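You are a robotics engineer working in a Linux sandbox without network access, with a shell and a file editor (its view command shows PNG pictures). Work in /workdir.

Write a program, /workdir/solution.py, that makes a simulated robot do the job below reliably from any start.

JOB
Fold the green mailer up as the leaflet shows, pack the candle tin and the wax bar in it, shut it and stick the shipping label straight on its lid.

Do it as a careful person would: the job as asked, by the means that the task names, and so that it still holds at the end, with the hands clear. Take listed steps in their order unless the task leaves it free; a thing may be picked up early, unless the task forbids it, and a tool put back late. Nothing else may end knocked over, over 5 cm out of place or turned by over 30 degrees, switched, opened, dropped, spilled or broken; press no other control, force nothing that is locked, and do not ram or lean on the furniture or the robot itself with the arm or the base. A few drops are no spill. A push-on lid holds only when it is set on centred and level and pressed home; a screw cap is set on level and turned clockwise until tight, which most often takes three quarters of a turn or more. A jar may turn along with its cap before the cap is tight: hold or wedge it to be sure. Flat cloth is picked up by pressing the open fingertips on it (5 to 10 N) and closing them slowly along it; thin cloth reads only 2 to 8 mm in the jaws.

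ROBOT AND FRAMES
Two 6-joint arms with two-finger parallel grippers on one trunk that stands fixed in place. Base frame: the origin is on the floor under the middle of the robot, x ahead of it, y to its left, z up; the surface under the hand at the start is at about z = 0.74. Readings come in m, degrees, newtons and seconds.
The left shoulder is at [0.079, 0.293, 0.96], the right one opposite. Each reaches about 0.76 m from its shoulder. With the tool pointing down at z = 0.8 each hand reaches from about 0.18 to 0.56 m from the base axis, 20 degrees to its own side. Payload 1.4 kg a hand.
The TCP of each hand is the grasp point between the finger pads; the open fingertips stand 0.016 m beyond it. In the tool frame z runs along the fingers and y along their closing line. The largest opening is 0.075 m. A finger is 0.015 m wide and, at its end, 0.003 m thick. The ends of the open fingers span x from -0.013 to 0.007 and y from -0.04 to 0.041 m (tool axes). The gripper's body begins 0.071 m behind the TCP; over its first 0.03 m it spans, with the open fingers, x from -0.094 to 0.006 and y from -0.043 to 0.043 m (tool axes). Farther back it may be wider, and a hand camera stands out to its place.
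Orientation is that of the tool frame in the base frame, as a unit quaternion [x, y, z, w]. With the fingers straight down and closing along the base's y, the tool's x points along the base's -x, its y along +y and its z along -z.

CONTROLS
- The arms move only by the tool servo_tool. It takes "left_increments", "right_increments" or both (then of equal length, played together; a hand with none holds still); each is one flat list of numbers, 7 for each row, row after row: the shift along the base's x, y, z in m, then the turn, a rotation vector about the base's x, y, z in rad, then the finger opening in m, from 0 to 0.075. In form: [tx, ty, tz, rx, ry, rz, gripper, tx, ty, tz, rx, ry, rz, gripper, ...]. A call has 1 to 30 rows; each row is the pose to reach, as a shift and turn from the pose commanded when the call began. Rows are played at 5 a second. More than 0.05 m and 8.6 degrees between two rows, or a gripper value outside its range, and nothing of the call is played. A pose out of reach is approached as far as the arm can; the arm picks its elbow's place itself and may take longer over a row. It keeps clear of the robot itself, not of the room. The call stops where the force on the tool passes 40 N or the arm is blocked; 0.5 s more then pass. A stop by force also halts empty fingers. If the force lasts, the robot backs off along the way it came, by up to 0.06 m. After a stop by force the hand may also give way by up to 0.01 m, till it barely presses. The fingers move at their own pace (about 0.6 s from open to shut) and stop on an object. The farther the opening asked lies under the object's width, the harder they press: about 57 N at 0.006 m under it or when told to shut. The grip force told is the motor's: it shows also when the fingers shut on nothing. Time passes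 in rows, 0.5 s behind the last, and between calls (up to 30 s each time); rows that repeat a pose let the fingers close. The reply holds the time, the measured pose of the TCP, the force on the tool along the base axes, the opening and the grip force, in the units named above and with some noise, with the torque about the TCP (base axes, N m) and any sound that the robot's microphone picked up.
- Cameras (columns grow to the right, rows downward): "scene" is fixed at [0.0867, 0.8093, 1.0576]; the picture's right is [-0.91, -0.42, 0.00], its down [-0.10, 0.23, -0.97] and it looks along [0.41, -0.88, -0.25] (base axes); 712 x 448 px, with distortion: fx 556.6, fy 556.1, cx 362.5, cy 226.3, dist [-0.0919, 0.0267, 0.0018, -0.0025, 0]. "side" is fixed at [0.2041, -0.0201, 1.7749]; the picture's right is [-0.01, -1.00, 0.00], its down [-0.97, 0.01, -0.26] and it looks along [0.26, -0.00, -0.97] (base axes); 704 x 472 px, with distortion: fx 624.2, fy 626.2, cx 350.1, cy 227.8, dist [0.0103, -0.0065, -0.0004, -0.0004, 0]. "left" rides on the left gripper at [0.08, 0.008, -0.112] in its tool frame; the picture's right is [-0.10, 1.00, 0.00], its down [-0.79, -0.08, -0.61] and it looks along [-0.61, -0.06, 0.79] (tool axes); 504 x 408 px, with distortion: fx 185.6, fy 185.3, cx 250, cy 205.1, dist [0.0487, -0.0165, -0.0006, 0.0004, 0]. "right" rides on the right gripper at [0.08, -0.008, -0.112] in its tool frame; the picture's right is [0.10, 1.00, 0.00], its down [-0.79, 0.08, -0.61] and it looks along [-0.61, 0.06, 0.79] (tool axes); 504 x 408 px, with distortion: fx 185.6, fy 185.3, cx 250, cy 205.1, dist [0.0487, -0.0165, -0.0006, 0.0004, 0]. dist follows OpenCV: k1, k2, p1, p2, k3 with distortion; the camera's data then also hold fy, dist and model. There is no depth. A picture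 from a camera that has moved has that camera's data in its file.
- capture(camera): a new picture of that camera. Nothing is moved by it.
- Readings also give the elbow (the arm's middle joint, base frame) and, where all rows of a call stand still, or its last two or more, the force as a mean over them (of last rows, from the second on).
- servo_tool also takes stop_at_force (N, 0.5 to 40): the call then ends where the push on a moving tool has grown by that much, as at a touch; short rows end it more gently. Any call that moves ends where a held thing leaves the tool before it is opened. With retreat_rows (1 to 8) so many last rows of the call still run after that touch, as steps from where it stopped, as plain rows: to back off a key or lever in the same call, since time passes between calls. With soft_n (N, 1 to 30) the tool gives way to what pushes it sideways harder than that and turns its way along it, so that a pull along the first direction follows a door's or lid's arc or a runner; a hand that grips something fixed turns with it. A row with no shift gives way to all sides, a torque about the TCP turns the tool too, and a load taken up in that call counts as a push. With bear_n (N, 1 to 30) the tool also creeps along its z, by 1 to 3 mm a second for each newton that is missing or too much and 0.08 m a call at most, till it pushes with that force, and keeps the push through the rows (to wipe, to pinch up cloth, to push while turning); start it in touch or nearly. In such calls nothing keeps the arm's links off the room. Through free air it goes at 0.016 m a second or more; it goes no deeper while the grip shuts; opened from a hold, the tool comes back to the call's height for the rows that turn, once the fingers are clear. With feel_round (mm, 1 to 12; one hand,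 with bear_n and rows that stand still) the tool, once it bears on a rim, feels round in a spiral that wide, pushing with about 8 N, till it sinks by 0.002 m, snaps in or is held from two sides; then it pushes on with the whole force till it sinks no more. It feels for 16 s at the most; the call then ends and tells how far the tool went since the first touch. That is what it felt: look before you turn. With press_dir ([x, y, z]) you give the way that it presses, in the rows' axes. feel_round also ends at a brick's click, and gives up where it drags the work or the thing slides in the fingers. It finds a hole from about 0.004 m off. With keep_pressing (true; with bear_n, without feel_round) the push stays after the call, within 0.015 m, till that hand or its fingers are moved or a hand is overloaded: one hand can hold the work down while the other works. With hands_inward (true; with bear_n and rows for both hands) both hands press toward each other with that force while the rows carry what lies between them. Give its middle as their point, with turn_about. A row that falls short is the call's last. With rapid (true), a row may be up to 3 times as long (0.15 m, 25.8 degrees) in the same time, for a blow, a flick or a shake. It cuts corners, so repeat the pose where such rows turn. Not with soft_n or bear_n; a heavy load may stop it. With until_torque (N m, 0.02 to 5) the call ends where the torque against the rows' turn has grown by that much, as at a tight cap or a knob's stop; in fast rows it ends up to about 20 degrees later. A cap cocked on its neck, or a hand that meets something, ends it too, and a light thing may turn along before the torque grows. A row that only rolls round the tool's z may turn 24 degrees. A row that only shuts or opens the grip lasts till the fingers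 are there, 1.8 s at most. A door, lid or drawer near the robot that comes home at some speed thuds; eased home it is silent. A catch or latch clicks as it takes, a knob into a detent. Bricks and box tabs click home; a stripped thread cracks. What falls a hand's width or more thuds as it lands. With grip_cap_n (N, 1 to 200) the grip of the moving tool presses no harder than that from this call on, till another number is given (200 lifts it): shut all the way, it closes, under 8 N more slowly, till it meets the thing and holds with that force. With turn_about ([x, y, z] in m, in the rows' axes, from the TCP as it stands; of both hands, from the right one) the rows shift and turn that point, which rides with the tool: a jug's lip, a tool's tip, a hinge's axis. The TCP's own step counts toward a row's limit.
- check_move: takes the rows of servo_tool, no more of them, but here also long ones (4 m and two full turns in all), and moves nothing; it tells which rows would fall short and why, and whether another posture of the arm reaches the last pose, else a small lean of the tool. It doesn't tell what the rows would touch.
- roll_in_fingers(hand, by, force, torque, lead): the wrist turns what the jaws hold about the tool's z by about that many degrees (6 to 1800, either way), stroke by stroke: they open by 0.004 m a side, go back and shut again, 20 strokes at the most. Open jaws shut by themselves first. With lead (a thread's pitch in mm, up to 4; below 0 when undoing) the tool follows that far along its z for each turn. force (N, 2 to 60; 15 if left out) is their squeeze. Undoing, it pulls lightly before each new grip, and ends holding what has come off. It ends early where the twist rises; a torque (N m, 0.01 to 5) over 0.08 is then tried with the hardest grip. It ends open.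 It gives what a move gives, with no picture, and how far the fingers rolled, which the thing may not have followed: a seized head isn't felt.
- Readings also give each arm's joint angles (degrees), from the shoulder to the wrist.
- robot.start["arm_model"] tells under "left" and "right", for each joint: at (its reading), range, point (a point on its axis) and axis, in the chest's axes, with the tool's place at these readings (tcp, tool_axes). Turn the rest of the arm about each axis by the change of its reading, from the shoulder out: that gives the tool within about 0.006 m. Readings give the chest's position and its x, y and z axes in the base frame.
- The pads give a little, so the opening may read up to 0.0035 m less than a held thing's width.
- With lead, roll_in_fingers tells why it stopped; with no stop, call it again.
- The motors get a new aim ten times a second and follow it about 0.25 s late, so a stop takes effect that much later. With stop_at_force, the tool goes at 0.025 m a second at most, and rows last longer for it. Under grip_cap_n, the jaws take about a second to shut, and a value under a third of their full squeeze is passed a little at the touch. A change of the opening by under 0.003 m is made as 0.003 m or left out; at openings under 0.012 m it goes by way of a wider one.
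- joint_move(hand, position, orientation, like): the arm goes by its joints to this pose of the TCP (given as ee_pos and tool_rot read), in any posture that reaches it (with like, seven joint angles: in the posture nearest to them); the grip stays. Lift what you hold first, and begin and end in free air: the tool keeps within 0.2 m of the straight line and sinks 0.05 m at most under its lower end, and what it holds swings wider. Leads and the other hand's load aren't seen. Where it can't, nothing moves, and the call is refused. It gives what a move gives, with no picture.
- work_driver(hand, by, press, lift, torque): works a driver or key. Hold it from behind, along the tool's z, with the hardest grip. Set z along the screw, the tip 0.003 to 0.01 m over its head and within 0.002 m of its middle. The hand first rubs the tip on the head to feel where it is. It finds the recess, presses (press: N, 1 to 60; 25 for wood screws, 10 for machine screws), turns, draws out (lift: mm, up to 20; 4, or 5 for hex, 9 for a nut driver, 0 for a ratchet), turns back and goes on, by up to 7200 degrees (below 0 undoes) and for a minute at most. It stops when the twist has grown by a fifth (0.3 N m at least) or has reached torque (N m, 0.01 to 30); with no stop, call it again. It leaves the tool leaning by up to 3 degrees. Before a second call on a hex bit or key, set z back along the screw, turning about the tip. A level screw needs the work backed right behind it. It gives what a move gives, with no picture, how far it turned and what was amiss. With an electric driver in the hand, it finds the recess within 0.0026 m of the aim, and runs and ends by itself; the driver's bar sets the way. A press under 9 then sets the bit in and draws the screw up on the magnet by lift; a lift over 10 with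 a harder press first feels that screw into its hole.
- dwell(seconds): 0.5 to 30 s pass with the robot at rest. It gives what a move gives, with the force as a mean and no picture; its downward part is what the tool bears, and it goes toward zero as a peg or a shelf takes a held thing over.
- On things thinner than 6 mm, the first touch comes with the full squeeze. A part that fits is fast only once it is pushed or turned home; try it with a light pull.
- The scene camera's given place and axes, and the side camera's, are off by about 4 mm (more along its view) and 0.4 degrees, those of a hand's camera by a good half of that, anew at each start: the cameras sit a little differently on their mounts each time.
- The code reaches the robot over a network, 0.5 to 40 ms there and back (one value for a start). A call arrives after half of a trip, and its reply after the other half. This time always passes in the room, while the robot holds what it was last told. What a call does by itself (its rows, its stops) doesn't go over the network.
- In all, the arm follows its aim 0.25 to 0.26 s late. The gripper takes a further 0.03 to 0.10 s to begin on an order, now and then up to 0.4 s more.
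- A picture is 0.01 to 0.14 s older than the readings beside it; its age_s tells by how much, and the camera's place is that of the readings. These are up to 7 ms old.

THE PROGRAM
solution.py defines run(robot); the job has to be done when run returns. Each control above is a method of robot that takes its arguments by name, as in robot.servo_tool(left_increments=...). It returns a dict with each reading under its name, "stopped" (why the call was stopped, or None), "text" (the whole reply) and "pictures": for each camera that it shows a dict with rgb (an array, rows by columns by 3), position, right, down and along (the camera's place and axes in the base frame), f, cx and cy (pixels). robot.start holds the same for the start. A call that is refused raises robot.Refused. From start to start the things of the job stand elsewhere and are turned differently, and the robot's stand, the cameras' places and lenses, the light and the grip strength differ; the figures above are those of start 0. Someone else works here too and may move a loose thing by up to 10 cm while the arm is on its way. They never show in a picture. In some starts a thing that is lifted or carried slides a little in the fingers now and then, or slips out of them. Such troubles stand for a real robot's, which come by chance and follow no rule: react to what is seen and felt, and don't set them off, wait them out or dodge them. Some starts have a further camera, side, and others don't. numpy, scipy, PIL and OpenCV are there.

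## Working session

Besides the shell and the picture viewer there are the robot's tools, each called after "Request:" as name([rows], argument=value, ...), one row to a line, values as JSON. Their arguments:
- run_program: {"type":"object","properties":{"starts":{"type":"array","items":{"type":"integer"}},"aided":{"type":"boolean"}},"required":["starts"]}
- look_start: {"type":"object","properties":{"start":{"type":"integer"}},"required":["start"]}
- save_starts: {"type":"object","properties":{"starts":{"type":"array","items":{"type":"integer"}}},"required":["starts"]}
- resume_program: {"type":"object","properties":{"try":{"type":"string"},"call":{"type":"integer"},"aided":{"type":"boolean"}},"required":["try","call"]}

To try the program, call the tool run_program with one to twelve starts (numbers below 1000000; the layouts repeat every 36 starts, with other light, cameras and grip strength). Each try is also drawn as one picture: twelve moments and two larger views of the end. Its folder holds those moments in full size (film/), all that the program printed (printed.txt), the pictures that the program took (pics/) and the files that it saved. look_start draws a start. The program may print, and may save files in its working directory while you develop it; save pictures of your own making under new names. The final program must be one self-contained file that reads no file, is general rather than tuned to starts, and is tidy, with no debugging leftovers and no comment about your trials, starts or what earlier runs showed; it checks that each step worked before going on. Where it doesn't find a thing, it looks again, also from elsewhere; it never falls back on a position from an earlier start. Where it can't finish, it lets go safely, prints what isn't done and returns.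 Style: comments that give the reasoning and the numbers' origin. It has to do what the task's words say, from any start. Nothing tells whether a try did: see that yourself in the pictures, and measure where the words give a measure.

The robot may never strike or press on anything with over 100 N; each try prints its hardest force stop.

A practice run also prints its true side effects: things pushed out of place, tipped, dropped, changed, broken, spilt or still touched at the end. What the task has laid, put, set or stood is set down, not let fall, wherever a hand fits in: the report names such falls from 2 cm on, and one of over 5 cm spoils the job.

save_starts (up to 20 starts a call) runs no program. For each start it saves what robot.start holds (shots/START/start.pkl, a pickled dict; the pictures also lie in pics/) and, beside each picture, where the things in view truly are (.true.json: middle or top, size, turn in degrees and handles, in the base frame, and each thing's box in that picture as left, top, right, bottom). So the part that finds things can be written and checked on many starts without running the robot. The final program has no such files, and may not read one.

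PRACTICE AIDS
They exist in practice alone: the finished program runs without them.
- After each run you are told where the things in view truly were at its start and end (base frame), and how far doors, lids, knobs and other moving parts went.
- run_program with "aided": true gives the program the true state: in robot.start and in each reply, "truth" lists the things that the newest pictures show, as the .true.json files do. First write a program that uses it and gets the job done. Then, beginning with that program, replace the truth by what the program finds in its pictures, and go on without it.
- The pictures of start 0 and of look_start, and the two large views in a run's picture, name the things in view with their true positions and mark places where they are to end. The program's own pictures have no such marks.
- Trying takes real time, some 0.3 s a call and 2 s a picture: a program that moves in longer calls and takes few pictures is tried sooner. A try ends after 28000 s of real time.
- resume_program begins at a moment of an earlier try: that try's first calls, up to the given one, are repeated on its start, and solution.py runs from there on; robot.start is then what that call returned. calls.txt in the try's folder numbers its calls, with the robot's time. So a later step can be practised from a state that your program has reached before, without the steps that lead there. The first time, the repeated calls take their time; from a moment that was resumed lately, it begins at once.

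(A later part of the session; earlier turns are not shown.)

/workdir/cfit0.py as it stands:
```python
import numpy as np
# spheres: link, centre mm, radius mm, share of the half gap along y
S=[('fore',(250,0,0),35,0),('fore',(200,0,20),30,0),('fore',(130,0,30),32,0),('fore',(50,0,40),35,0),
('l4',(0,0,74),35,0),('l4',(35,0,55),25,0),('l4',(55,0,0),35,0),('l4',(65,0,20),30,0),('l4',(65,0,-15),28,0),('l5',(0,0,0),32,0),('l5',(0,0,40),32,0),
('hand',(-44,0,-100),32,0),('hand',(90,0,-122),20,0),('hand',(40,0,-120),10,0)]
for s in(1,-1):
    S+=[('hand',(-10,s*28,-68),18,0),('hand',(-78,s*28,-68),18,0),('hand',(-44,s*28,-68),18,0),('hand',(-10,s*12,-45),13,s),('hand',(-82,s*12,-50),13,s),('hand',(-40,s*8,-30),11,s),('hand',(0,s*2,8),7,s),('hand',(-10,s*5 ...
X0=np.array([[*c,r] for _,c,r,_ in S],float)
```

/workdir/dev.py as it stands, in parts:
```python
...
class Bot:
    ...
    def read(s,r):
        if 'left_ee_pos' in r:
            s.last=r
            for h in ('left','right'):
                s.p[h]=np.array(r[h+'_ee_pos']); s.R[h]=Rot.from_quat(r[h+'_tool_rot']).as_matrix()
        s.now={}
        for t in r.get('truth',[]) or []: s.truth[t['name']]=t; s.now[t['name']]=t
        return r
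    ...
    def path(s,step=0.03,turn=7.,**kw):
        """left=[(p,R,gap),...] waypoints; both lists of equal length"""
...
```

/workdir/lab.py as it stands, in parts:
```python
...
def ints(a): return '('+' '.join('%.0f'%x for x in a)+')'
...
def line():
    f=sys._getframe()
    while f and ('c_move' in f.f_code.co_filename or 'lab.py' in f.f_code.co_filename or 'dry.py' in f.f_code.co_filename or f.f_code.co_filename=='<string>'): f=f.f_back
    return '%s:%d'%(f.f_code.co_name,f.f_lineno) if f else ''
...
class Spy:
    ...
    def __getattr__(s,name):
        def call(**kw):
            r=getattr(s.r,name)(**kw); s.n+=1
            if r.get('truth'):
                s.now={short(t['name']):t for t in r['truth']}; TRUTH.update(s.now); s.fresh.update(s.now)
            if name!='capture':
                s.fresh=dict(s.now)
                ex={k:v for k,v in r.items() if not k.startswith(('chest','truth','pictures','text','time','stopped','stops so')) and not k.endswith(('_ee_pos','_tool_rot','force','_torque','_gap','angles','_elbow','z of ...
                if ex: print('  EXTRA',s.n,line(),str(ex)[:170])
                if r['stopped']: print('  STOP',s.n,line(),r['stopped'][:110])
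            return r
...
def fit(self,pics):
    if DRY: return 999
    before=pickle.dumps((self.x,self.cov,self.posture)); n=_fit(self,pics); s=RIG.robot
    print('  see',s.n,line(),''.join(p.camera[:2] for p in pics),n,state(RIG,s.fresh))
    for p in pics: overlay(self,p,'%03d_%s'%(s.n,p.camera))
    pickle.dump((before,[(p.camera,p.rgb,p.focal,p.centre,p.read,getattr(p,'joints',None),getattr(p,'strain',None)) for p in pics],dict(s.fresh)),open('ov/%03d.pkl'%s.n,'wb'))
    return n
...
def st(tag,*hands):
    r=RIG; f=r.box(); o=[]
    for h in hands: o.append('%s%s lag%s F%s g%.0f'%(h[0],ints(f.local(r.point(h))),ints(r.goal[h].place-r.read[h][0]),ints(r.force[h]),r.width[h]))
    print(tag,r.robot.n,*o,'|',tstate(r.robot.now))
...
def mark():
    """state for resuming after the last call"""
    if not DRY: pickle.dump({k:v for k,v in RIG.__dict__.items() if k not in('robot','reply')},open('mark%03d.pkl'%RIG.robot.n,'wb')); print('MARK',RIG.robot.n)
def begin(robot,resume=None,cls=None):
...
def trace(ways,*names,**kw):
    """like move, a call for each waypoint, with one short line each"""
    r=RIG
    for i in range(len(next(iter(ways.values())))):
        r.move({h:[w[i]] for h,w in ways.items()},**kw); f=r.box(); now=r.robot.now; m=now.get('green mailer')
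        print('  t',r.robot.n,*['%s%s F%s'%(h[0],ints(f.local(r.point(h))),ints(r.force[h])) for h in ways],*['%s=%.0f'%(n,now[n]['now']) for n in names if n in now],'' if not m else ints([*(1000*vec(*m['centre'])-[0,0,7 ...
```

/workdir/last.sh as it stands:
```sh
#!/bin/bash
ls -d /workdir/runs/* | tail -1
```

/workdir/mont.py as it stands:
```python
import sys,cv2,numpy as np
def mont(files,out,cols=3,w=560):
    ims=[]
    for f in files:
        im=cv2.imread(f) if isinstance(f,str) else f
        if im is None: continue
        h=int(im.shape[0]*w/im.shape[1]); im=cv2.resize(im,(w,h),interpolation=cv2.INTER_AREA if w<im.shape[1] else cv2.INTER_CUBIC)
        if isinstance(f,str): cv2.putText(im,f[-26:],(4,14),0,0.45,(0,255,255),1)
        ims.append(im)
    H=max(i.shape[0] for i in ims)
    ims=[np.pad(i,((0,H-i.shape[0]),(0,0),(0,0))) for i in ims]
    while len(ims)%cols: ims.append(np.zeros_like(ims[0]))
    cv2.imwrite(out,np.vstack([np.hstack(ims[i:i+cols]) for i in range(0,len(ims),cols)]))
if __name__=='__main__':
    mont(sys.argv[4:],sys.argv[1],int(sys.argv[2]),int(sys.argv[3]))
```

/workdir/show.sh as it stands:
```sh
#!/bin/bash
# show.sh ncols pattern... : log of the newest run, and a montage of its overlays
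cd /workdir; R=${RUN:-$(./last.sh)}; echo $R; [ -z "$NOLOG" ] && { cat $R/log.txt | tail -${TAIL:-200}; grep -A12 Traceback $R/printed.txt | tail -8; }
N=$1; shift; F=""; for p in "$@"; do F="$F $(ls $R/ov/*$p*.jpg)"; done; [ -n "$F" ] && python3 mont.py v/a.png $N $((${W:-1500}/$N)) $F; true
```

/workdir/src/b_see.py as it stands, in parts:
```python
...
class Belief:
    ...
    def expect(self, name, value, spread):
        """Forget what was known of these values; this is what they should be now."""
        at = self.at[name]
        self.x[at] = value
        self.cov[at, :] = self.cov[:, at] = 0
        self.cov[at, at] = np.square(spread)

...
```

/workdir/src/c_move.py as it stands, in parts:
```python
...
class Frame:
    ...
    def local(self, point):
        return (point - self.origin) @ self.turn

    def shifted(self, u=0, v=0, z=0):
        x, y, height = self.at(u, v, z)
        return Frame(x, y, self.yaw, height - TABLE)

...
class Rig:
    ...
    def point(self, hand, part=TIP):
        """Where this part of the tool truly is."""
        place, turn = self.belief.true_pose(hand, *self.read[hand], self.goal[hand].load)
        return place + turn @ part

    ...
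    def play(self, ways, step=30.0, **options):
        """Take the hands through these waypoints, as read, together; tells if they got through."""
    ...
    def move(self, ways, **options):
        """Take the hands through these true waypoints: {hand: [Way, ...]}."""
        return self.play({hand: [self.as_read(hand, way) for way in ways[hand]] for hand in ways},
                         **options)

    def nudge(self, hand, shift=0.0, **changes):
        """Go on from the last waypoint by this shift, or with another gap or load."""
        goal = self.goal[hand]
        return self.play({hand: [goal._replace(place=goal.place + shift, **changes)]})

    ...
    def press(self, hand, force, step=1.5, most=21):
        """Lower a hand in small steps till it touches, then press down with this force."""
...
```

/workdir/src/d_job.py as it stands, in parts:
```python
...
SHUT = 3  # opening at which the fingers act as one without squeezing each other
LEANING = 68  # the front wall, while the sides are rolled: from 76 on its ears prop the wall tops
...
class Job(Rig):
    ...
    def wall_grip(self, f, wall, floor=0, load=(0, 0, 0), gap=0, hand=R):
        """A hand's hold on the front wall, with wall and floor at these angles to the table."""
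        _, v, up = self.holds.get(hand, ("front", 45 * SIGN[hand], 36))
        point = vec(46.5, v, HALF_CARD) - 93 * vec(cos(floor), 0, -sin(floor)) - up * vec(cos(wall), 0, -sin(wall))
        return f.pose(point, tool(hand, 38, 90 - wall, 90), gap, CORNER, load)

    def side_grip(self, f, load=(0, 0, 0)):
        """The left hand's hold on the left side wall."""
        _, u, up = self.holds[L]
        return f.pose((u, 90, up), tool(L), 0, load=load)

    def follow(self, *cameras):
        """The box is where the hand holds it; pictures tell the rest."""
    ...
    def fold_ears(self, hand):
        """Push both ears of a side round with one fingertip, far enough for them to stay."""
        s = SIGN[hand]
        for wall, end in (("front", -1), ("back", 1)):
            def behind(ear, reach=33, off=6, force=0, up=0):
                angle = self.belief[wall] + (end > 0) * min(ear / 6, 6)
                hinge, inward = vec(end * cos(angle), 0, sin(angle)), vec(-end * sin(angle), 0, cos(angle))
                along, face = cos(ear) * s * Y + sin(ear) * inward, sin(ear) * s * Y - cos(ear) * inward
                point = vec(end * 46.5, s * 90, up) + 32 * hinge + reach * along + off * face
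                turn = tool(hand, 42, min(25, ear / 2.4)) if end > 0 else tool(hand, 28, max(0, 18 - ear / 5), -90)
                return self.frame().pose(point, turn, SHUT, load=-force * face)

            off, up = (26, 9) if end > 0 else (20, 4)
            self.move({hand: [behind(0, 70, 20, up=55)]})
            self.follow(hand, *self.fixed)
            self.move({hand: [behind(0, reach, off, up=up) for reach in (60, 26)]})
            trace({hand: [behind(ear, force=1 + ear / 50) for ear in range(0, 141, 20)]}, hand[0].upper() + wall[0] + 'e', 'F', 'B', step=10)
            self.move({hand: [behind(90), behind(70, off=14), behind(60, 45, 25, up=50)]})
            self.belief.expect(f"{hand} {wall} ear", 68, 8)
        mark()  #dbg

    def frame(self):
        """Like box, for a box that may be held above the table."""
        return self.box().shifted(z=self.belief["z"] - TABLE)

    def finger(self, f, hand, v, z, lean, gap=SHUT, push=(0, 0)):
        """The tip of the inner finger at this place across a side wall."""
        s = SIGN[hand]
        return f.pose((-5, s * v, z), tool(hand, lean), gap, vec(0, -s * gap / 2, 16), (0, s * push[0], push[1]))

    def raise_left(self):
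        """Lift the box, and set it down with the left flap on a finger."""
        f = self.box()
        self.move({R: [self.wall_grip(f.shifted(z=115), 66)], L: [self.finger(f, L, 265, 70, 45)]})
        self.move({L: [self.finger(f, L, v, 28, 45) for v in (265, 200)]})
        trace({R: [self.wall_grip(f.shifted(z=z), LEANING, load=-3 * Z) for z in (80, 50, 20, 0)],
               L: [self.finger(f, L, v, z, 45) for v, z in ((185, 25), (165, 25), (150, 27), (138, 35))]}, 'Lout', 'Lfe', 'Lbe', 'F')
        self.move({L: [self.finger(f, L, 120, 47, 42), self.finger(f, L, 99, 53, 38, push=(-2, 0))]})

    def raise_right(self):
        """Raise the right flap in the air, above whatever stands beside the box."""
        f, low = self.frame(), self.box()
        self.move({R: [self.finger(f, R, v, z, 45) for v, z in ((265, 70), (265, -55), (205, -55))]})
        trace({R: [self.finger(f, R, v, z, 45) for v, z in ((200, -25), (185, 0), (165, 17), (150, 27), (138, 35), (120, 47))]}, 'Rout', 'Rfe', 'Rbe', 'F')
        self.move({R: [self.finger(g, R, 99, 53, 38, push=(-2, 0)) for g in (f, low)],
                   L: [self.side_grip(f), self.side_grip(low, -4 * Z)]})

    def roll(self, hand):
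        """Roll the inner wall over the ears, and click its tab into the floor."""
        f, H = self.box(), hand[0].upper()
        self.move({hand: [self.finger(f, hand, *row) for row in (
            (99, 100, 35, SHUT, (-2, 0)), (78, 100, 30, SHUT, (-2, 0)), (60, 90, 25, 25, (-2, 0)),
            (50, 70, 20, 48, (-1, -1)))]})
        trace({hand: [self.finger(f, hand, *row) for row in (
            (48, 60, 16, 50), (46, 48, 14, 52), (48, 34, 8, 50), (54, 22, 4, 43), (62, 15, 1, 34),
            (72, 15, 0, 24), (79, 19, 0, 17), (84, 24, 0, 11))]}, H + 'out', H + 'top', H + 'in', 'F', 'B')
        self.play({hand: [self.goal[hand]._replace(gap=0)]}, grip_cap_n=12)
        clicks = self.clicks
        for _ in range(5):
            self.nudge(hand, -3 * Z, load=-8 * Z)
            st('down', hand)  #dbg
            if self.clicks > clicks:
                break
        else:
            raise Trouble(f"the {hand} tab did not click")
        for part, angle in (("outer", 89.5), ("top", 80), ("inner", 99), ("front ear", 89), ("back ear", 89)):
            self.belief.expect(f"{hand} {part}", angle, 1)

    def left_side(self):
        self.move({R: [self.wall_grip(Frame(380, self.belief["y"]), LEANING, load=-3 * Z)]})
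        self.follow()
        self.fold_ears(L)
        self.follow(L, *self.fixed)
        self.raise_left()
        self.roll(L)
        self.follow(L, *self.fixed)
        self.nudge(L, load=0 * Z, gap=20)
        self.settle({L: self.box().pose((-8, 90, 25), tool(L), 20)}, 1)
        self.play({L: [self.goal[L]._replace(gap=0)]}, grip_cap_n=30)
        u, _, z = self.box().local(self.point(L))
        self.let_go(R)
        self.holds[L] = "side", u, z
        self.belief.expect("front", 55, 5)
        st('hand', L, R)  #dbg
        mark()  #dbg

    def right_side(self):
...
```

Request:
resume_program(try="047_start26", call=89, aided=true)

```text
start 26: the program crashed; ended at 156 s after 81 calls; force stops 0; side effects: sp mailer front is still touched; sp mailer left side is still touched; sp mailer left inner is still touched; picture: runs/057_start26/film.png
truly, at the start (base frame, m): green mailer middle [0.326, 0.017, 0.741], turned -88.0 degrees; candle tin middle [0.334, 0.46, 0.75], turned 85.0 degrees; green mailer inside top [0.33, 0.017, 0.743], turned -88.0 degrees; wax bar middle [0.411, 0.292, 0.749], turned -117.0 degrees; shipping label middle [0.444, -0.267, 0.815], turned -67.0 degrees; green mailer left inner wall middle [0.319, 0.211, 0.741], turned to -0.0 degrees (shut 90.0, open 0.0); green mailer right front ear middle [0.254, -0.096, 0.741], turned to -0.0 degrees (shut 90.0, open 0.0); green mailer left wall top middle [0.32, 0.177, 0.741], turned to -0.0 degrees (shut 90.0, open 0.0); green mailer right outer wall middle [0.331, -0.108, 0.741], turned to -0.0 degrees (shut 90.0, open 0.0); green mailer front wall middle [0.249, 0.014, 0.741], turned to 0.0 degrees (shut 90.0, open 0.0); green mailer right wall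 top middle [0.332, -0.143, 0.741], turned to -0.0 degrees (shut 90.0, open 0.0); green mailer left outer wall middle [0.322, 0.142, 0.741], turned to -0.0 degrees (shut 90.0, open 0.0); green mailer right inner wall middle [0.334, -0.177, 0.741], turned to -0.0 degrees (shut 90.0, open 0.0); green mailer right back ear middle [0.407, -0.09, 0.741], turned to 0.0 degrees (shut 90.0, open 0.0); green mailer left front ear middle [0.246, 0.124, 0.741], turned to -0.0 degrees (shut 90.0, open 0.0); green mailer left back ear middle [0.399, 0.13, 0.741], turned to 0.0 degrees (shut 90.0, open 0.0)
truly, at the end (base frame, m): green mailer middle [0.401, 0.018, 0.742], turned -93.0 degrees; candle tin middle [0.334, 0.46, 0.75], turned 85.0 degrees; green mailer inside top [0.405, 0.018, 0.744], turned -93.0 degrees; wax bar middle [0.411, 0.292, 0.749], turned -117.0 degrees; shipping label middle [0.444, -0.267, 0.815], turned -67.0 degrees; green mailer left inner wall middle [0.405, 0.105, 0.776], turned to 107.9 degrees (shut 90.0, open 0.0); green mailer left outer wall middle [0.405, 0.112, 0.773], turned to 89.7 degrees (shut 90.0, open 0.0); green mailer left front ear middle [0.365, 0.11, 0.777], turned to 89.3 degrees (shut 90.0, open 0.0); green mailer left wall top middle [0.405, 0.109, 0.806], turned to 72.4 degrees (shut 90.0, open 0.0); green mailer front wall middle [0.342, 0.021, 0.771], turned to 67.4 degrees (shut 90.0, open 0.0); green mailer left back ear middle [0.456, 0.106, 0.777], turned to 89.2 degrees (shut 90.0, open 0.0); green mailer right front ear middle [0.344, -0.088, 0.773], turned to 20.3 degrees (shut 90.0, open 0.0); green mailer right outer wall middle [0.395, -0.107, 0.743], turned to 0.6 degrees (shut 90.0, open 0.0); green mailer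 back wall middle [0.468, 0.015, 0.766], turned to 48.3 degrees (shut 90.0, open 0.0); green mailer left lid wing middle [0.512, 0.115, 0.83], turned to 31.8 degrees (shut 90.0, open 0.0); green mailer right wall top middle [0.394, -0.141, 0.744], turned to 1.2 degrees (shut 90.0, open 0.0)
truly, parts that move: green mailer left inner wall turns from 90 (shut) to 0 (open) degrees: -0 at the start, -0 to 108.4 on the way, 107.9 at the end; green mailer right front ear turns from 90 (shut) to 0 (open) degrees: -0 at the start, -0 to 22 on the way, 20.3 at the end; green mailer left wall top turns from 90 (shut) to 0 (open) degrees: -0 at the start, -0 to 99.9 on the way, 72.4 at the end; green mailer right outer wall turns from 90 (shut) to 0 (open) degrees: -0 at the start, -9.2 to 3.4 on the way, 0.6 at the end; green mailer front wall turns from 90 (shut) to 0 (open) degrees: 0 at the start, -24.5 to 112.4 on the way, 67.4 at the end; green mailer right wall top turns from 90 (shut) to 0 (open) degrees: -0 at the start, -1.2 to 5.4 on the way, 1.2 at the end; green mailer left outer wall turns from 90 (shut) to 0 (open) degrees: -0 at the start, -0 to 89.7 on the way, 89.7 at the end; green mailer right inner wall turns from 90 (shut) to 0 (open) degrees: -0 at the start, -0.4 to 1.2 on the way, 1.2 at the end
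Traceback (most recent call last):
  File "solution.py", line 5, in run
    r.raise_back(); r.left_side(); r.right_side()
                    ~~~~~~~~~~~^^
  File "/workdir/src/d_job.py", line 280, in left_side
    self.roll(L)
    ~~~~~~~~~^^^
  File "/workdir/src/d_job.py", line 270, in roll
    raise Trouble(f"the {hand} tab did not click")
lab.Trouble: the left tab did not click
```

```bash
cd /workdir && ./show.sh 2 | cut -c1-170
```

```text
/workdir/runs/057_start26
b90 102 r(66 -40 132) lag(-12 -0 0) F(-8 -0 1) g2 l(153 46 4) lag(5 -3 7) F(2 3 24) g3 | F=-3 Rfe=22 lid=2 B=98 Rout=-2 (411 8 48 100 1)
  snap 103 F=-3 Rfe=22 lid=2 B=98 Rout=-2 (411 8 48 100 1)
b114 104 r(108 -40 120) lag(-15 -1 5) F(-7 1 0) g2 l(153 46 4) lag(5 -3 7) F(3 3 24) g3 | F=-24 Rfe=22 lid=5 B=121 Rout=-9 (430 8 44 125 1)
  snap 105 F=-24 Rfe=22 lid=5 B=121 Rout=-9 (430 8 44 125 1)
off 108 r(-5 -41 116) lag(-1 -0 1) F(2 0 4) g2 l(156 176 61) lag(-3 -1 6) F(-0 0 -2) g4 | F=36 Rfe=22 B=55 (376 7 38 55 1)
over 110 r(-17 -35 40) lag(-10 -5 -4) F(3 -2 21) g3 | F=112 Rfe=22 Rout=-7 B=51 Rtop=5 (376 9 2 2 -1)
back 111 r(-66 -34 40) lag(4 -6 -1) F(-3 -2 10) g2 | F=68 Rfe=20 B=50 (351 16 -0 0 2)
  see 114 follow:72 lescsi 783 F=70/68 B=53/50 Rfe=24/20 box(340 21 1 0 0 2)/(351 16 -0 0 2)
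MARK 114
  see 115 follow:72  0 F=68/69 B=53/48 Rfe=24/20 box(379 28 0 0 0 -0)/(390 23 -0 0 0)
  see 119 follow:72 lescsi 605 F=68/68 B=52/48 Rfe=24/20 box(379 28 1 -0 2 -0)/(391 23 -0 0 0)
  t 121 l(-61 122 31) F(-3 -1 1) Lfe=11 F=68 B=48 (393 21 -0 0 -1)
  t 122 l(-48 123 36) F(-4 -2 2) Lfe=22 F=68 B=48 (398 17 0 0 -2)
  t 123 l(-39 120 39) F(-4 1 1) Lfe=38 F=68 B=48 (398 17 0 0 -2)
  t 124 l(-31 112 43) F(-3 2 1) Lfe=57 F=68 B=48 (398 17 0 0 -2)
  t 125 l(-24 102 44) F(-2 1 2) Lfe=73 F=68 B=48 (398 17 0 0 -2)
  t 126 l(-27 89 43) F(-3 3 1) Lfe=93 F=68 B=48 (398 17 0 0 -2)
  t 127 l(-32 78 42) F(1 2 2) Lfe=122 F=68 B=48 (398 17 0 0 -2)
  t 128 l(-41 68 39) F(2 2 1) Lfe=158 F=68 B=48 (398 17 0 0 -2)
  see 133 follow:72 lescsi 708 F=67/68 B=51/48 Lfe=69/79? Rfe=24/20 box(386 22 1 -0 1 -2)/(398 17 0 0 -2)
  t 135 l(70 121 21) F(6 -0 -2) Lbe=8 F=68 B=59 (397 17 0 0 -2)
  t 136 l(55 122 28) F(5 0 -3) Lbe=15 F=68 B=73 (396 18 0 1 -1)
  t 137 l(43 118 36) F(4 2 -2) Lbe=27 F=70 B=76 (395 19 2 3 -1)
  t 138 l(36 112 39) F(4 3 -4) Lbe=46 F=70 B=76 (395 19 2 3 -1)
  t 139 l(36 105 41) F(4 5 -3) Lbe=53 F=72 B=77 (397 17 4 4 -2)
  t 140 l(39 101 39) F(6 13 -3) Lbe=53 F=69 B=79 (399 16 2 2 -3)
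  t 141 l(44 85 42) F(-1 6 1) Lbe=94 F=68 B=64 (401 16 2 2 -4)
  t 142 l(46 72 41) F(-4 4 2) Lbe=127 F=67 B=56 (400 16 2 1 -3)
MARK 143
  see 146 follow:72 lescsi 544 F=74/67 B=52/56 Lfe=70/79? Lbe=69/63 Lwing=0/32 Rfe=24/20 box(384 23 -0 -0 -4 -1)/(397 17 0 0 -1)
  t 149 r(-72 -53 106) F(-1 -1 2) l(-5 189 20) F(5 2 -4) Lout=10 Lfe=79 Lbe=63 F=44 (377 1 42 28 -2)
  t 150 r(-76 -61 71) F(-0 -2 1) l(-4 170 20) F(3 5 -3) Lout=12 Lfe=79 Lbe=63 F=62 (378 -10 18 12 -3)
  t 151 r(-70 -54 48) F(-1 -3 6) l(-7 156 21) F(3 3 -2) Lout=19 Lfe=79 Lbe=63 F=71 (388 -1 6 3 -4)
  t 152 r(-68 -47 36) F(-12 -11 28) l(-5 144 31) F(4 6 0) Lout=27 Lfe=79 Lbe=63 F=71 (394 7 2 1 -5)
  t 155 l(-6 69 56) F(-4 2 2) Lout=87 Ltop=84 Lin=13 F=70 B=49 (400 9 0 1 -7)
  t 156 l(-6 69 45) F(-4 2 3) Lout=88 Ltop=100 Lin=14 F=69 B=48 (400 9 0 1 -7)
  t 157 l(-5 67 35) F(-4 2 3) Lout=88 Ltop=100 Lin=28 F=69 B=48 (400 9 0 0 -7)
  t 158 l(-4 69 24) F(-3 1 2) Lout=88 Ltop=100 Lin=45 F=69 B=48 (400 9 0 0 -7)
  t 159 l(-4 73 17) F(-2 0 3) Lout=89 Ltop=100 Lin=58 F=69 B=48 (400 9 0 0 -7)
  t 160 l(-4 74 17) F(1 -3 4) Lout=89 Ltop=99 Lin=63 F=69 B=48 (400 9 0 0 -7)
  STOP 161 roll:259 stopped in row 1 (left hand): the held thing left the tool; the commanded pose is now the measured one
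  t 162 l(-4 82 18) F(2 -2 -1) Lout=89 Ltop=72 Lin=104 F=69 B=48 (400 11 -0 0 -7)
  STOP 163 roll:259 stopped in row 1 (left hand): the held thing left the tool; the commanded pose is now the measured one
  t 164 l(-6 88 23) F(5 -2 -0) Lout=89 Ltop=71 Lin=107 F=68 B=48 (401 18 0 0 -3)
down 166 l(-7 89 22) lag(2 -0 1) F(6 -3 12) g8 | Lin=108 Lout=90 Lfe=89 Ltop=72 F=68 Lbe=89 Rfe=20 B=48 Lwing=32 (401 18 0 0 -3)
down 167 l(-7 89 21) lag(2 -0 -1) F(2 -1 15) g8 | Lin=108 Lout=90 Lfe=89 Ltop=72 F=68 Lbe=89 Rfe=20 B=48 Lwing=32 (401 18 0 0 -3)
down 168 l(-7 89 20) lag(2 -0 -3) F(2 -1 21) g8 | Lin=108 Lout=90 Lfe=89 Ltop=72 F=68 Lbe=89 Rfe=20 B=48 Lwing=32 (401 18 0 0 -3)
down 169 l(-7 89 19) lag(2 -1 -6) F(-1 -1 24) g8 | Lin=108 Lout=90 Lfe=89 Ltop=72 F=67 Lbe=89 Rfe=20 B=48 Lwing=32 (401 18 0 0 -3)
down 170 l(-10 90 18) lag(5 -1 -7) F(0 -0 28) g8 | Lin=108 Lout=90 Lfe=89 Ltop=72 F=67 Lbe=89 Rfe=20 B=48 Lwing=32 (401 18 0 0 -3)
  File "solution.py", line 5, in run
    r.raise_back(); r.left_side(); r.right_side()
                    ~~~~~~~~~~~^^
  File "/workdir/src/d_job.py", line 280, in left_side
    self.roll(L)
    ~~~~~~~~~^^^
  File "/workdir/src/d_job.py", line 270, in roll
    raise Trouble(f"the {hand} tab did not click")
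```

```bash
cd /workdir && grep "Lbe=" runs/050_start26/log.txt | head -12 | cut -c1-150; grep "see" runs/050_start26/log.txt | head -4 | cut -c1-170; grep "see" runs/047_start26/log.txt | cut -c1-170; grep "see" runs/038_start26/log.txt | cut -c1-170
```

```text
  t 124 l(-54 122 36) F(-5 -0 3) Lfe=20 Lbe=1 B=49 (382 12 0 0 0)
  t 125 l(-42 121 36) F(-5 -0 2) Lfe=35 Lbe=1 B=49 (383 12 0 0 -1)
  t 126 l(-29 118 36) F(-4 1 1) Lfe=51 Lbe=1 B=49 (384 12 0 0 -1)
  t 127 l(-18 110 36) F(-4 3 1) Lfe=68 Lbe=1 B=49 (384 12 0 0 -1)
  t 128 l(-14 100 36) F(-3 2 2) Lfe=85 Lbe=1 B=49 (384 12 0 0 -1)
  t 129 l(-14 88 36) F(-4 4 2) Lfe=108 Lbe=1 B=49 (383 12 0 0 -1)
  t 130 l(-19 78 35) F(-1 4 1) Lfe=133 Lbe=1 B=49 (382 12 0 0 -1)
  t 131 l(-27 68 34) F(2 2 1) Lfe=160 Lbe=1 B=49 (382 12 0 0 0)
  t 139 l(71 122 18) F(5 0 -2) Lfe=81 Lbe=9 B=59 Lwing=1 (381 12 0 0 0)
  t 140 l(55 122 26) F(5 1 -4) Lfe=81 Lbe=21 B=68 Lwing=1 (380 12 0 0 0)
  t 141 l(44 119 33) F(5 1 -3) Lfe=81 Lbe=38 B=68 Lwing=1 (380 12 0 0 1)
  t 142 l(38 110 38) F(4 2 -2) Lfe=81 Lbe=60 B=64 Lwing=2 (380 12 -0 0 0)
  see 122 follow:182 lescsi 592 F=91/91 B=50/49 Rfe=24/20 box(369 17 1 -0 0 0)/(380 12 0 0 0)
  see 137 follow:182 lescsi 723 F=89/91 B=50/49 Lfe=78? Rfe=24/20 box(370 18 1 0 0 -0)/(382 12 0 0 0)
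  see 151 follow:182 lescsi 565 F=90/91 B=49/41 Lfe=78/81? Lbe=73/65 Rfe=24/20 box(369 20 -1 0 2 1)/(380 12 -0 0 0)
  see 77 raise_front:117 risc 399 F=15/16 Rfe=24/22 box(346 11 0 0 0 1)/(355 7 -0 0 1)
  see 89 raise_front:138 leriscsi 652 F=81/79 Rfe=24/22 box(346 12 0 0 0 1)/(356 7 0 0 1)
  see 117 raise_back:171 lescsi 670 F=87/92? B=50/49 Rfe=24/20 box(334 13 0 0 0 3)/(344 8 -0 0 2)
  see 2 find_box:14 scsi 542  box(333 18 -0 0 0 2)/(326 17 -0 0 2)
  see 3 find_box:15 le 263  box(322 20 -0 0 0 2)/(326 17 -0 0 2)
  see 4 find_box:16 ri 323  box(323 19 -0 0 0 2)/(326 17 -0 0 2)
  see 7 drag:24 leri 522  box(317 23 0 0 0 2)/(326 17 -0 0 2)
  see 29 drag:43 leriscsi 989  box(345 20 0 0 0 1)/(355 14 0 0 1)
  see 32 raise_front:59 leri 341  box(346 18 0 0 0 1)/(355 14 0 0 1)
  see 41 raise_front:62 ri 144  box(346 17 0 0 0 1)/(355 13 -0 0 1)
  see 55 raise_front:78 risc 431  box(347 18 0 0 0 2)/(357 13 -0 0 2)
  see 68 raise_front:97 leriscsi 747 F=53/0 box(346 17 0 0 0 2)/(357 12 0 0 2)
```

```bash
cd /workdir && python3 - <<'E'
s=open('src/d_job.py').read()
s=s.replace("+ 32 * hinge + reach","+ (20 if end > 0 else 26) * hinge + reach")
s=s.replace("for ear in range(0, 141, 20)]}, hand[0]","for ear in range(0, 131 + 10 * end, 20)]}, hand[0]")
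s=s.replace("'e', 'F', 'B', step=10)","'e', 'F', 'B', hand[0].upper() + 'wing', step=10)")
a=s.index("        trace({R: [self.wall_grip(f.shifted(z=z), LEANING"); b=s.index("    def raise_right")
s=s[:a]+'''        trace({R: [self.wall_grip(f.shifted(z=z), LEANING) for z in (78, 46, 20, 8, 7, 7)],
               L: [self.finger(f, L, *row) for row in ((185, 25, 45), (165, 25, 45), (150, 28, 45), (138, 38, 45),
                                                       (120, 50, 42), (99, 56, 38, SHUT, (-2, 0)))]}, 'Lout', 'Lfe', 'Lbe', 'F')
        self.move({R: [self.wall_grip(f, LEANING, load=-3 * Z)]})
        st('landed', R)  #dbg

'''+s[b:]
s=s.replace("(72, 15, 0, 24), (79, 19, 0, 17), (84, 24, 0, 11))]}, H + 'out', H + 'top', H + 'in', 'F', 'B')","(72, 15, 0, 24), (79, 19, -1, 17), (84, 24, -2, 11))]}, H + 'out', H + 'top', H + 'in')")
s=s.replace("grip_cap_n=12)","grip_cap_n=6)").replace("self.nudge(hand, -3 * Z, load=-8 * Z)","self.nudge(hand, -3 * Z, load=-7 * Z)")
s=s.replace("""        trace({hand: [self.finger(f, hand, *row) for row in (
            (48, 60, 16, 50), (46, 48, 14, 52), (48, 34, 8, 50), (54, 22, 4, 43), (62, 15, 1, 34),
""","""        self.move({hand: [self.finger(f, hand, *row) for row in (
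            (48, 60, 16, 50), (46, 48, 14, 52), (48, 34, 8, 50), (54, 22, 4, 43))]}, step=8)
        mark()  #dbg
        trace({hand: [self.finger(f, hand, *row) for row in ((62, 15, 1, 34),
""")
open('src/d_job.py','w').write(s)
s=open('lab.py').read()
s=s.replace("""        print('  t',r.robot.n,*['%s%s F%s'%(h[0],ints(f.local(r.point(h))),ints(r.force[h])) for h in ways]""","""        print(' t',r.robot.n,*['%s%s F%s'%(h[0],ints(r.frame().local(r.point(h))),ints(r.force[h])) for h in ways]""")
s=s.replace("print('  STOP',s.n,line(),r['stopped'][:110])","print('  STOP',s.n,line(),r['stopped'][11:80])")
open('lab.py','w').write(s)
s=open('show.sh').read().replace("tail -8","tail -3"); open('show.sh','w').write(s)
E
cat > solution.py <<'E'
import sys; sys.path.insert(0,'/workdir')
from lab import *
def run(robot):
    r=begin(robot,(57,114))
    r.left_side(); r.right_side()
E
python3 dry.py 26
```

```text
calls 84
```

Request:
resume_program(try="057_start26", call=114, aided=true)

```text
start 26: the program crashed; ended at 102 s after 1 calls; force stops 0; side effects: sp mailer front is still touched; picture: runs/058_start26/film.png
truly, at the start (base frame, m): green mailer middle [0.326, 0.017, 0.741], turned -88.0 degrees; candle tin middle [0.334, 0.46, 0.75], turned 85.0 degrees; green mailer inside top [0.33, 0.017, 0.743], turned -88.0 degrees; wax bar middle [0.411, 0.292, 0.749], turned -117.0 degrees; shipping label middle [0.444, -0.267, 0.815], turned -67.0 degrees; green mailer left inner wall middle [0.319, 0.211, 0.741], turned to -0.0 degrees (shut 90.0, open 0.0); green mailer right front ear middle [0.254, -0.096, 0.741], turned to -0.0 degrees (shut 90.0, open 0.0); green mailer left wall top middle [0.32, 0.177, 0.741], turned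 to -0.0 degrees (shut 90.0, open 0.0); green mailer right outer wall middle [0.331, -0.108, 0.741], turned to -0.0 degrees (shut 90.0, open 0.0); green mailer front wall middle [0.249, 0.014, 0.741], turned to 0.0 degrees (shut 90.0, open 0.0); green mailer right wall top middle [0.332, -0.143, 0.741], turned to -0.0 degrees (shut 90.0, open 0.0); green mailer left outer wall middle [0.322, 0.142, 0.741], turned to -0.0 degrees (shut 90.0, open 0.0); green mailer right inner wall middle [0.334, -0.177, 0.741], turned to -0.0 degrees (shut 90.0, open 0.0); green mailer right back ear middle [0.407, -0.09, 0.741], turned to 0.0 degrees (shut 90.0, open 0.0); green mailer left front ear middle [0.246, 0.124, 0.741], turned to -0.0 degrees (shut 90.0, open 0.0); green mailer left back ear middle [0.399, 0.13, 0.741], turned to 0.0 degrees (shut 90.0, open 0.0)
truly, at the end (base frame, m): green mailer middle [0.392, 0.022, 0.742], turned -91.0 degrees; candle tin middle [0.334, 0.46, 0.75], turned 85.0 degrees; green mailer inside top [0.396, 0.021, 0.743], turned -91.0 degrees; wax bar middle [0.411, 0.292, 0.749], turned -117.0 degrees; shipping label middle [0.444, -0.267, 0.815], turned -67.0 degrees; green mailer front wall middle [0.333, 0.023, 0.771], turned to 68.2 degrees (shut 90.0, open 0.0); green mailer right front ear middle [0.339, -0.086, 0.772], turned to 20.3 degrees (shut 90.0, open 0.0); green mailer left lid wing middle [0.507, 0.124, 0.825], turned to 0.7 degrees (shut 90.0, open 0.0); green mailer left back ear middle [0.459, 0.13, 0.765], turned to 0.8 degrees (shut 90.0, open 0.0); green mailer right outer wall middle [0.389, -0.103, 0.742], turned to 0.0 degrees (shut 90.0, open 0.0); green mailer left wall top middle [0.394, 0.181, 0.742], turned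 to 0.1 degrees (shut 90.0, open 0.0); green mailer right wall top middle [0.389, -0.138, 0.742], turned to 1.2 degrees (shut 90.0, open 0.0); green mailer left inner wall middle [0.395, 0.215, 0.743], turned to -0.0 degrees (shut 90.0, open 0.0); green mailer back wall middle [0.458, 0.02, 0.766], turned to 50.4 degrees (shut 90.0, open 0.0); green mailer left outer wall middle [0.394, 0.147, 0.742], turned to 0.7 degrees (shut 90.0, open 0.0); green mailer right back ear middle [0.455, -0.09, 0.765], turned to 0.1 degrees (shut 90.0, open 0.0)
truly, parts that move: green mailer left inner wall turns from 90 (shut) to 0 (open) degrees: -0 at the start, -0 to -0 on the way, -0 at the end; green mailer right front ear turns from 90 (shut) to 0 (open) degrees: -0 at the start, -0 to 22 on the way, 20.3 at the end; green mailer left wall top turns from 90 (shut) to 0 (open) degrees: -0 at the start, -0 to 0.1 on the way, 0.1 at the end; green mailer right outer wall turns from 90 (shut) to 0 (open) degrees: -0 at the start, -9.2 to 0.3 on the way, 0 at the end; green mailer front wall turns from 90 (shut) to 0 (open) degrees: 0 at the start, -24.5 to 112.4 on the way, 68.2 at the end; green mailer right wall top turns from 90 (shut) to 0 (open) degrees: -0 at the start, -1.2 to 5.4 on the way, 1.2 at the end; green mailer left outer wall turns from 90 (shut) to 0 (open) degrees: -0 at the start, -0 to 0.7 on the way, 0.7 at the end; green mailer right inner wall turns from 90 (shut) to 0 (open) degrees: -0 at the start, -0.4 to -0 on the way, -0 at the end
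Traceback (most recent call last):
  File "solution.py", line 5, in run
    r.left_side(); r.right_side()
    ~~~~~~~~~~~^^
  File "/workdir/src/d_job.py", line 280, in left_side
    self.follow()
    ~~~~~~~~~~~^^
  File "/workdir/src/d_job.py", line 72, in follow
    self.look(*cameras)
    ~~~~~~~~~^^^^^^^^^^
  File "/workdir/src/c_move.py", line 162, in look
    self.belief.fit(pics)
    ~~~~~~~~~~~~~~~^^^^^^
  File "/workdir/lab.py", line 54, in fit
    pickle.dump((before,[(p.camera,p.rgb,p.focal,p.centre,p.read,getattr(p,'joints',None),getattr(p,'strain',None)) for p in pics],dict(s.fresh)),open('ov/%03d.pkl'%s.n,'wb'))
                                                                                                                                                  ~~~~^^^^^^^^^^^^^^^^^^^^^^^^
FileNotFoundError: [Errno 2] No such file or directory: 'ov/115.pkl'
```

```bash
cd /workdir && ./show.sh 2 | cut -c1-170
```

```text
/workdir/runs/058_start26
  see 115 follow:72  0 F=68/68 B=53/50 Rfe=24/20 box(380 27 0 0 0 -0)/(392 22 0 0 -1)
    ~~~~~~~~~~~^^
  File "/workdir/src/d_job.py", line 72, in follow
    self.look(*cameras)
```

```bash
cd /workdir && sed -i 's/    if DRY: return 999/    if DRY or not pics: return 999/' lab.py
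```

```text
(no output)
```

Request:
resume_program(try="057_start26", call=114, aided=true)

```text
start 26: the program crashed; ended at 158 s after 52 calls; force stops 6, the hardest at 61 N; side effects: sp mailer front is still touched; sp mailer left side is still touched; sp mailer left roll is still touched; sp mailer left inner is still touched; picture: runs/059_start26/film.png
truly, at the start (base frame, m): green mailer middle [0.326, 0.017, 0.741], turned -88.0 degrees; candle tin middle [0.334, 0.46, 0.75], turned 85.0 degrees; green mailer inside top [0.33, 0.017, 0.743], turned -88.0 degrees; wax bar middle [0.411, 0.292, 0.749], turned -117.0 degrees; shipping label middle [0.444, -0.267, 0.815], turned -67.0 degrees; green mailer left inner wall middle [0.319, 0.211, 0.741], turned to -0.0 degrees (shut 90.0, open 0.0); green mailer right front ear middle [0.254, -0.096, 0.741], turned to -0.0 degrees (shut 90.0, open 0.0); green mailer left wall top middle [0.32, 0.177, 0.741], turned to -0.0 degrees (shut 90.0, open 0.0); green mailer right outer wall middle [0.331, -0.108, 0.741], turned to -0.0 degrees (shut 90.0, open 0.0); green mailer front wall middle [0.249, 0.014, 0.741], turned to 0.0 degrees (shut 90.0, open 0.0); green mailer right wall top middle [0.332, -0.143, 0.741], turned to -0.0 degrees (shut 90.0, open 0.0); green mailer left outer wall middle [0.322, 0.142, 0.741], turned to -0.0 degrees (shut 90.0, open 0.0); green mailer right inner wall middle [0.334, -0.177, 0.741], turned to -0.0 degrees (shut 90.0, open 0.0); green mailer right back ear middle [0.407, -0.09, 0.741], turned to 0.0 degrees (shut 90.0, open 0.0); green mailer left front ear middle [0.246, 0.124, 0.741], turned to -0.0 degrees (shut 90.0, open 0.0);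 green mailer left back ear middle [0.399, 0.13, 0.741], turned to 0.0 degrees (shut 90.0, open 0.0)
truly, at the end (base frame, m): green mailer middle [0.4, 0.01, 0.741], turned -97.0 degrees; candle tin middle [0.334, 0.46, 0.75], turned 85.0 degrees; green mailer inside top [0.404, 0.009, 0.743], turned -97.0 degrees; wax bar middle [0.411, 0.292, 0.749], turned -117.0 degrees; shipping label middle [0.444, -0.267, 0.815], turned -67.0 degrees; green mailer left wall top middle [0.409, 0.081, 0.802], turned to 74.6 degrees (shut 90.0, open 0.0); green mailer left inner wall middle [0.405, 0.047, 0.8], turned to 1.4 degrees (shut 90.0, open 0.0); green mailer left outer wall middle [0.41, 0.093, 0.772], turned to 106.6 degrees (shut 90.0, open 0.0); green mailer front wall middle [0.343, 0.016, 0.771], turned to 68.5 degrees (shut 90.0, open 0.0); green mailer left front ear middle [0.359, 0.086, 0.772], turned to 157.4 degrees (shut 90.0, open 0.0); green mailer right front ear middle [0.337, -0.093, 0.772], turned to 20.3 degrees (shut 90.0, open 0.0); green mailer left back ear middle [0.465, 0.084, 0.775], turned to 114.5 degrees (shut 90.0, open 0.0); green mailer right outer wall middle [0.386, -0.114, 0.745], turned to 6.1 degrees (shut 90.0, open 0.0); green mailer back wall middle [0.469, 0.001, 0.763], turned to 42.7 degrees (shut 90.0, open 0.0); green mailer right wall top middle [0.381, -0.149, 0.749], turned to 2.7 degrees (shut 90.0, open 0.0); green mailer left lid wing middle [0.536, 0.099, 0.815], turned to 0.7 degrees (shut 90.0, open 0.0)
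truly, parts that move: green mailer left inner wall turns from 90 (shut) to 0 (open) degrees: -0 at the start, -0 to 14.2 on the way, 1.4 at the end; green mailer right front ear turns from 90 (shut) to 0 (open) degrees: -0 at the start, -0 to 20.3 on the way, 20.3 at the end; green mailer left wall top turns from 90 (shut) to 0 (open) degrees: -0 at the start, -0 to 75.6 on the way, 74.6 at the end; green mailer right outer wall turns from 90 (shut) to 0 (open) degrees: -0 at the start, -0 to 6.4 on the way, 6.1 at the end; green mailer front wall turns from 90 (shut) to 0 (open) degrees: 0 at the start, 0 to 70.5 on the way, 68.5 at the end; green mailer right wall top turns from 90 (shut) to 0 (open) degrees: -0 at the start, -0 to 2.7 on the way, 2.7 at the end; green mailer left outer wall turns from 90 (shut) to 0 (open) degrees: -0 at the start, -0 to 107.1 on the way, 106.6 at the end; green mailer right inner wall turns from 90 (shut) to 0 (open) degrees: -0 at the start, -0.1 to -0 on the way, -0.1 at the end
Traceback (most recent call last):
  File "solution.py", line 5, in run
    r.left_side(); r.right_side()
    ~~~~~~~~~~~^^
  File "/workdir/src/d_job.py", line 284, in left_side
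    self.roll(L)
    ~~~~~~~~~^^^
  File "/workdir/src/d_job.py", line 274, in roll
    raise Trouble(f"the {hand} tab did not click")
lab.Trouble: the left tab did not click
```

```bash
cd /workdir && ./show.sh 2 | cut -c1-170
```

```text
/workdir/runs/059_start26
  see 119 follow:72 lescsi 595 F=69/69 B=52/48 Rfe=24/20 box(379 28 1 -0 2 -0)/(390 23 -0 0 0)
 t 121 l(-59 122 25) F(-4 -1 1) Lfe=12 F=68 B=48 (393 21 -0 0 -1)
 t 122 l(-45 122 29) F(-2 0 3) Lfe=24 F=68 B=48 (397 17 0 0 -2)
 t 123 l(-36 120 32) F(-4 -0 1) Lfe=38 F=68 B=48 (398 17 0 0 -2)
 t 124 l(-29 112 35) F(-4 1 0) Lfe=55 F=68 B=48 (398 17 0 0 -2)
 t 125 l(-22 101 37) F(-4 2 1) Lfe=74 F=68 B=48 (398 17 0 0 -2)
 t 126 l(-23 90 38) F(-3 3 1) Lfe=93 F=68 B=48 (398 17 0 0 -2)
 t 127 l(-30 78 36) F(0 2 3) Lfe=123 F=68 B=48 (398 17 0 0 -2)
  see 132 follow:72 lescsi 708 F=68/68 B=52/48 Lfe=69/61? Rfe=24/20 box(386 22 1 -0 1 -2)/(398 17 0 0 -2)
 t 134 l(63 123 10) F(5 -0 -2) Lbe=10 F=68 B=54 Lwing=1 (397 17 0 0 -2)
 t 135 l(48 123 18) F(5 2 -3) Lbe=24 F=68 B=60 Lwing=1 (396 18 0 1 -2)
 t 136 l(37 119 23) F(4 2 -3) Lbe=42 F=68 B=61 Lwing=1 (396 18 -0 0 -2)
 t 137 l(27 109 30) F(2 2 -2) Lbe=65 F=68 B=58 Lwing=1 (396 18 -0 0 -1)
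 t 138 l(27 99 32) F(4 1 -2) Lbe=80 F=68 B=54 Lwing=1 (396 18 -0 0 -1)
 t 139 l(26 88 35) F(4 1 -2) Lbe=99 F=68 B=53 Lwing=1 (396 18 -0 0 -1)
 t 140 l(29 76 36) F(-2 2 2) Lbe=117 F=68 B=49 Lwing=1 (396 18 -0 0 -1)
 t 141 l(38 68 32) F(-4 2 2) Lbe=134 F=68 B=43 Lwing=1 (396 18 -0 0 -1)
MARK 142
  see 145 follow:72 lescsi 654 F=65/68 B=51/43 Lfe=70/61? Lbe=74/68 Rfe=24/20 box(384 24 2 0 5 -1)/(396 18 -0 0 -1)
 t 148 r(-69 -52 105) F(-3 -2 3) l(-2 191 16) F(6 5 -3) Lout=9 Lfe=61 Lbe=68 F=42 (380 4 44 29 -2)
 t 149 r(-72 -57 68) F(-2 -2 2) l(-3 171 17) F(5 4 -2) Lout=12 Lfe=61 Lbe=68 F=59 (384 -4 18 13 -3)
 t 150 r(-68 -53 46) F(-1 -2 2) l(-8 156 21) F(4 3 -2) Lout=22 Lfe=61 Lbe=68 F=70 (391 -1 6 4 -5)
 t 151 r(-66 -47 40) F(-4 -3 6) l(-6 143 31) F(4 2 -2) Lout=34 Lfe=61 Lbe=68 F=70 (396 6 2 2 -6)
 t 152 r(-65 -46 39) F(-3 -4 6) l(-7 123 47) F(3 2 -1) Lout=55 Lfe=73 Lbe=68 F=70 (397 7 2 1 -6)
 t 153 r(-65 -46 39) F(-3 -3 6) l(-9 97 55) F(-1 2 0) Lout=80 Lfe=85 Lbe=82 F=70 (397 8 2 1 -6)
landed 154 r(-64 -44 39) lag(3 3 -1) F(-12 -11 26) g2 | Ltop=6 Lout=80 Lfe=85 F=70 Rfe=20 Lbe=82 Rout=6 Rtop=3 B=43 (398 9 0 0 -6)
  STOP 156 roll:261 row 8 (left hand): the force on the tool passed its limit at 46 N (th
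MARK 156
  STOP 157 roll:264 row 3 (left hand): the force on the tool passed its limit at 61 N (th
 t 157 l(-9 48 59) F(5 2 18) Lout=106 Ltop=56 Lin=9 (400 10 -0 0 -7)
  STOP 158 roll:264 row 2 (left hand): the force on the tool passed its limit at 58 N (th
 t 158 l(-8 52 58) F(4 2 18) Lout=106 Ltop=59 Lin=9 (400 10 -0 0 -7)
  STOP 159 roll:264 row 2 (left hand): the force on the tool passed its limit at 58 N (th
 t 159 l(-9 56 57) F(4 2 16) Lout=106 Ltop=63 Lin=7 (400 10 -0 0 -7)
  STOP 160 roll:264 row 2 (left hand): the force on the tool passed its limit at 49 N (th
 t 160 l(-9 59 57) F(5 1 18) Lout=106 Ltop=70 Lin=4 (400 10 -0 0 -7)
down 162 l(-12 60 57) lag(3 -3 2) F(4 2 28) g8 | Ltop=76 Lout=107 F=69 Lfe=158 Rfe=20 Lbe=114 Rout=6 B=43 Rtop=3 (400 10 0 0 -7)
down 163 l(-13 60 55) lag(3 -3 1) F(5 3 31) g8 | Ltop=76 Lout=107 F=69 Lfe=158 Rfe=20 Lbe=114 Rout=6 B=43 Rtop=3 (400 10 -0 0 -7)
down 164 l(-13 61 53) lag(4 -3 -1) F(4 4 32) g8 | Ltop=75 Lout=107 F=69 Lfe=158 Rfe=20 Lbe=115 Rout=6 B=43 Rtop=3 (400 10 -0 0 -7)
down 165 l(-14 60 52) lag(4 -3 -3) F(7 3 36) g8 | Ltop=75 Lout=107 F=68 Lfe=159 Rfe=20 Lbe=115 Rout=6 B=43 Rtop=3 (400 10 -0 0 -7)
  STOP 166 roll:269 row 1 (left hand): the force on the tool passed its limit at 41 N (th
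down 166 l(-10 60 59) lag(0 0 0) F(1 4 17) g8 | Ltop=75 Lout=107 F=68 Lfe=157 Rfe=20 Lbe=114 Rout=6 B=43 Rtop=3 (400 10 -0 0 -7)
    ~~~~~~~~~^^^
  File "/workdir/src/d_job.py", line 274, in roll
    raise Trouble(f"the {hand} tab did not click")
```

```bash
cd /workdir
python3 - <<'E'
s=open('src/d_job.py').read()
s=s.replace("""        self.move({R: [self.wall_grip(f, LEANING, load=-3 * Z)]})
        st('landed', R)  #dbg
""","""        self.land(R)
        self.move({R: [self.wall_grip(self.box(), 84, load=-4 * Z)]})

    def land(self, hand):
        self.press(hand, 4, 2)
        st('landed', hand)  #dbg
        self.follow()
""")
s=s.replace("""        self.move({R: [self.finger(g, R, 99, 53, 38, push=(-2, 0)) for g in (f, low)],
                   L: [self.side_grip(f), self.side_grip(low, -4 * Z)]})
""","""        self.move({R: [self.finger(g, R, 99, 53, 38, push=(-2, 0)) for g in (f, low)],
                   L: [self.side_grip(f), self.side_grip(low)]})
        self.land(L)
""").replace("f, low = self.frame(), self.box()","f, low = self.frame(), self.box().shifted(z=6)")
a=s.index("        self.move({hand: [self.finger(f, hand, *row) for row in (\n            (99, 100"); b=s.index("        self.play({hand: [self.goal[hand]._replace(gap=0)]}, grip_cap_n=6)")
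s=s[:a]+'''        names = H + 'out', H + 'top', H + 'in', H + 'fe', H + 'be', 'F'
        mark()  #dbg
        trace({hand: [self.finger(f, hand, *row) for row in (
            (99, 110, 35, SHUT, (-2, 0)), (74, 108, 30, SHUT, (-2, 0)), (54, 94, 25, 25, (-2, 0)),
            (44, 74, 20, 52, (-1, -1)), (44, 60, 16, 54), (45, 48, 14, 53), (48, 34, 8, 50))]}, *names, step=10)
        if hand == L:
            self.move({R: [self.wall_grip(f, LEANING, load=-4 * Z)]})
        trace({hand: [self.finger(f, hand, *row) for row in (
            (54, 22, 4, 43), (62, 15, 1, 34), (72, 15, 0, 24), (79, 19, -1, 17), (84, 24, -2, 11))]}, *names[:3], step=8)
'''+s[b:]
s=s.replace("""        self.roll(L)
        self.follow(L, *self.fixed)
        self.nudge(L, load=0 * Z, gap=20)
""","""        self.roll(L)
        self.take_left()

    def take_left(self):
        self.nudge(L, load=0 * Z, gap=22)
        self.follow()
        trace({R: [self.wall_grip(self.box(), a, load=-6 * Z) for a in (80, 86, 91)]}, 'F', 'Ltop')
        self.move({R: [self.wall_grip(self.box(), 89, load=-2 * Z)]})
        self.follow(L, *self.fixed)
""").replace('''self.belief.expect("front", 55, 5)''','''self.belief.expect("front", 89, 1)''')
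s=s.replace("for ear in range(0, 131 + 10 * end, 20)]}","for ear in range(0, 141 if end > 0 else 121 if hand == L else 161, 20)]}")
open('src/d_job.py','w').write(s)
E
cat > solution.py <<'E'
import sys; sys.path.insert(0,'/workdir')
from lab import *
def run(robot):
    r=begin(robot,(59,142))
    r.follow(L,*r.fixed); r.raise_left(); r.roll(L); r.take_left(); r.right_side()
E
python3 dry.py 26
```

```text
calls 101
```

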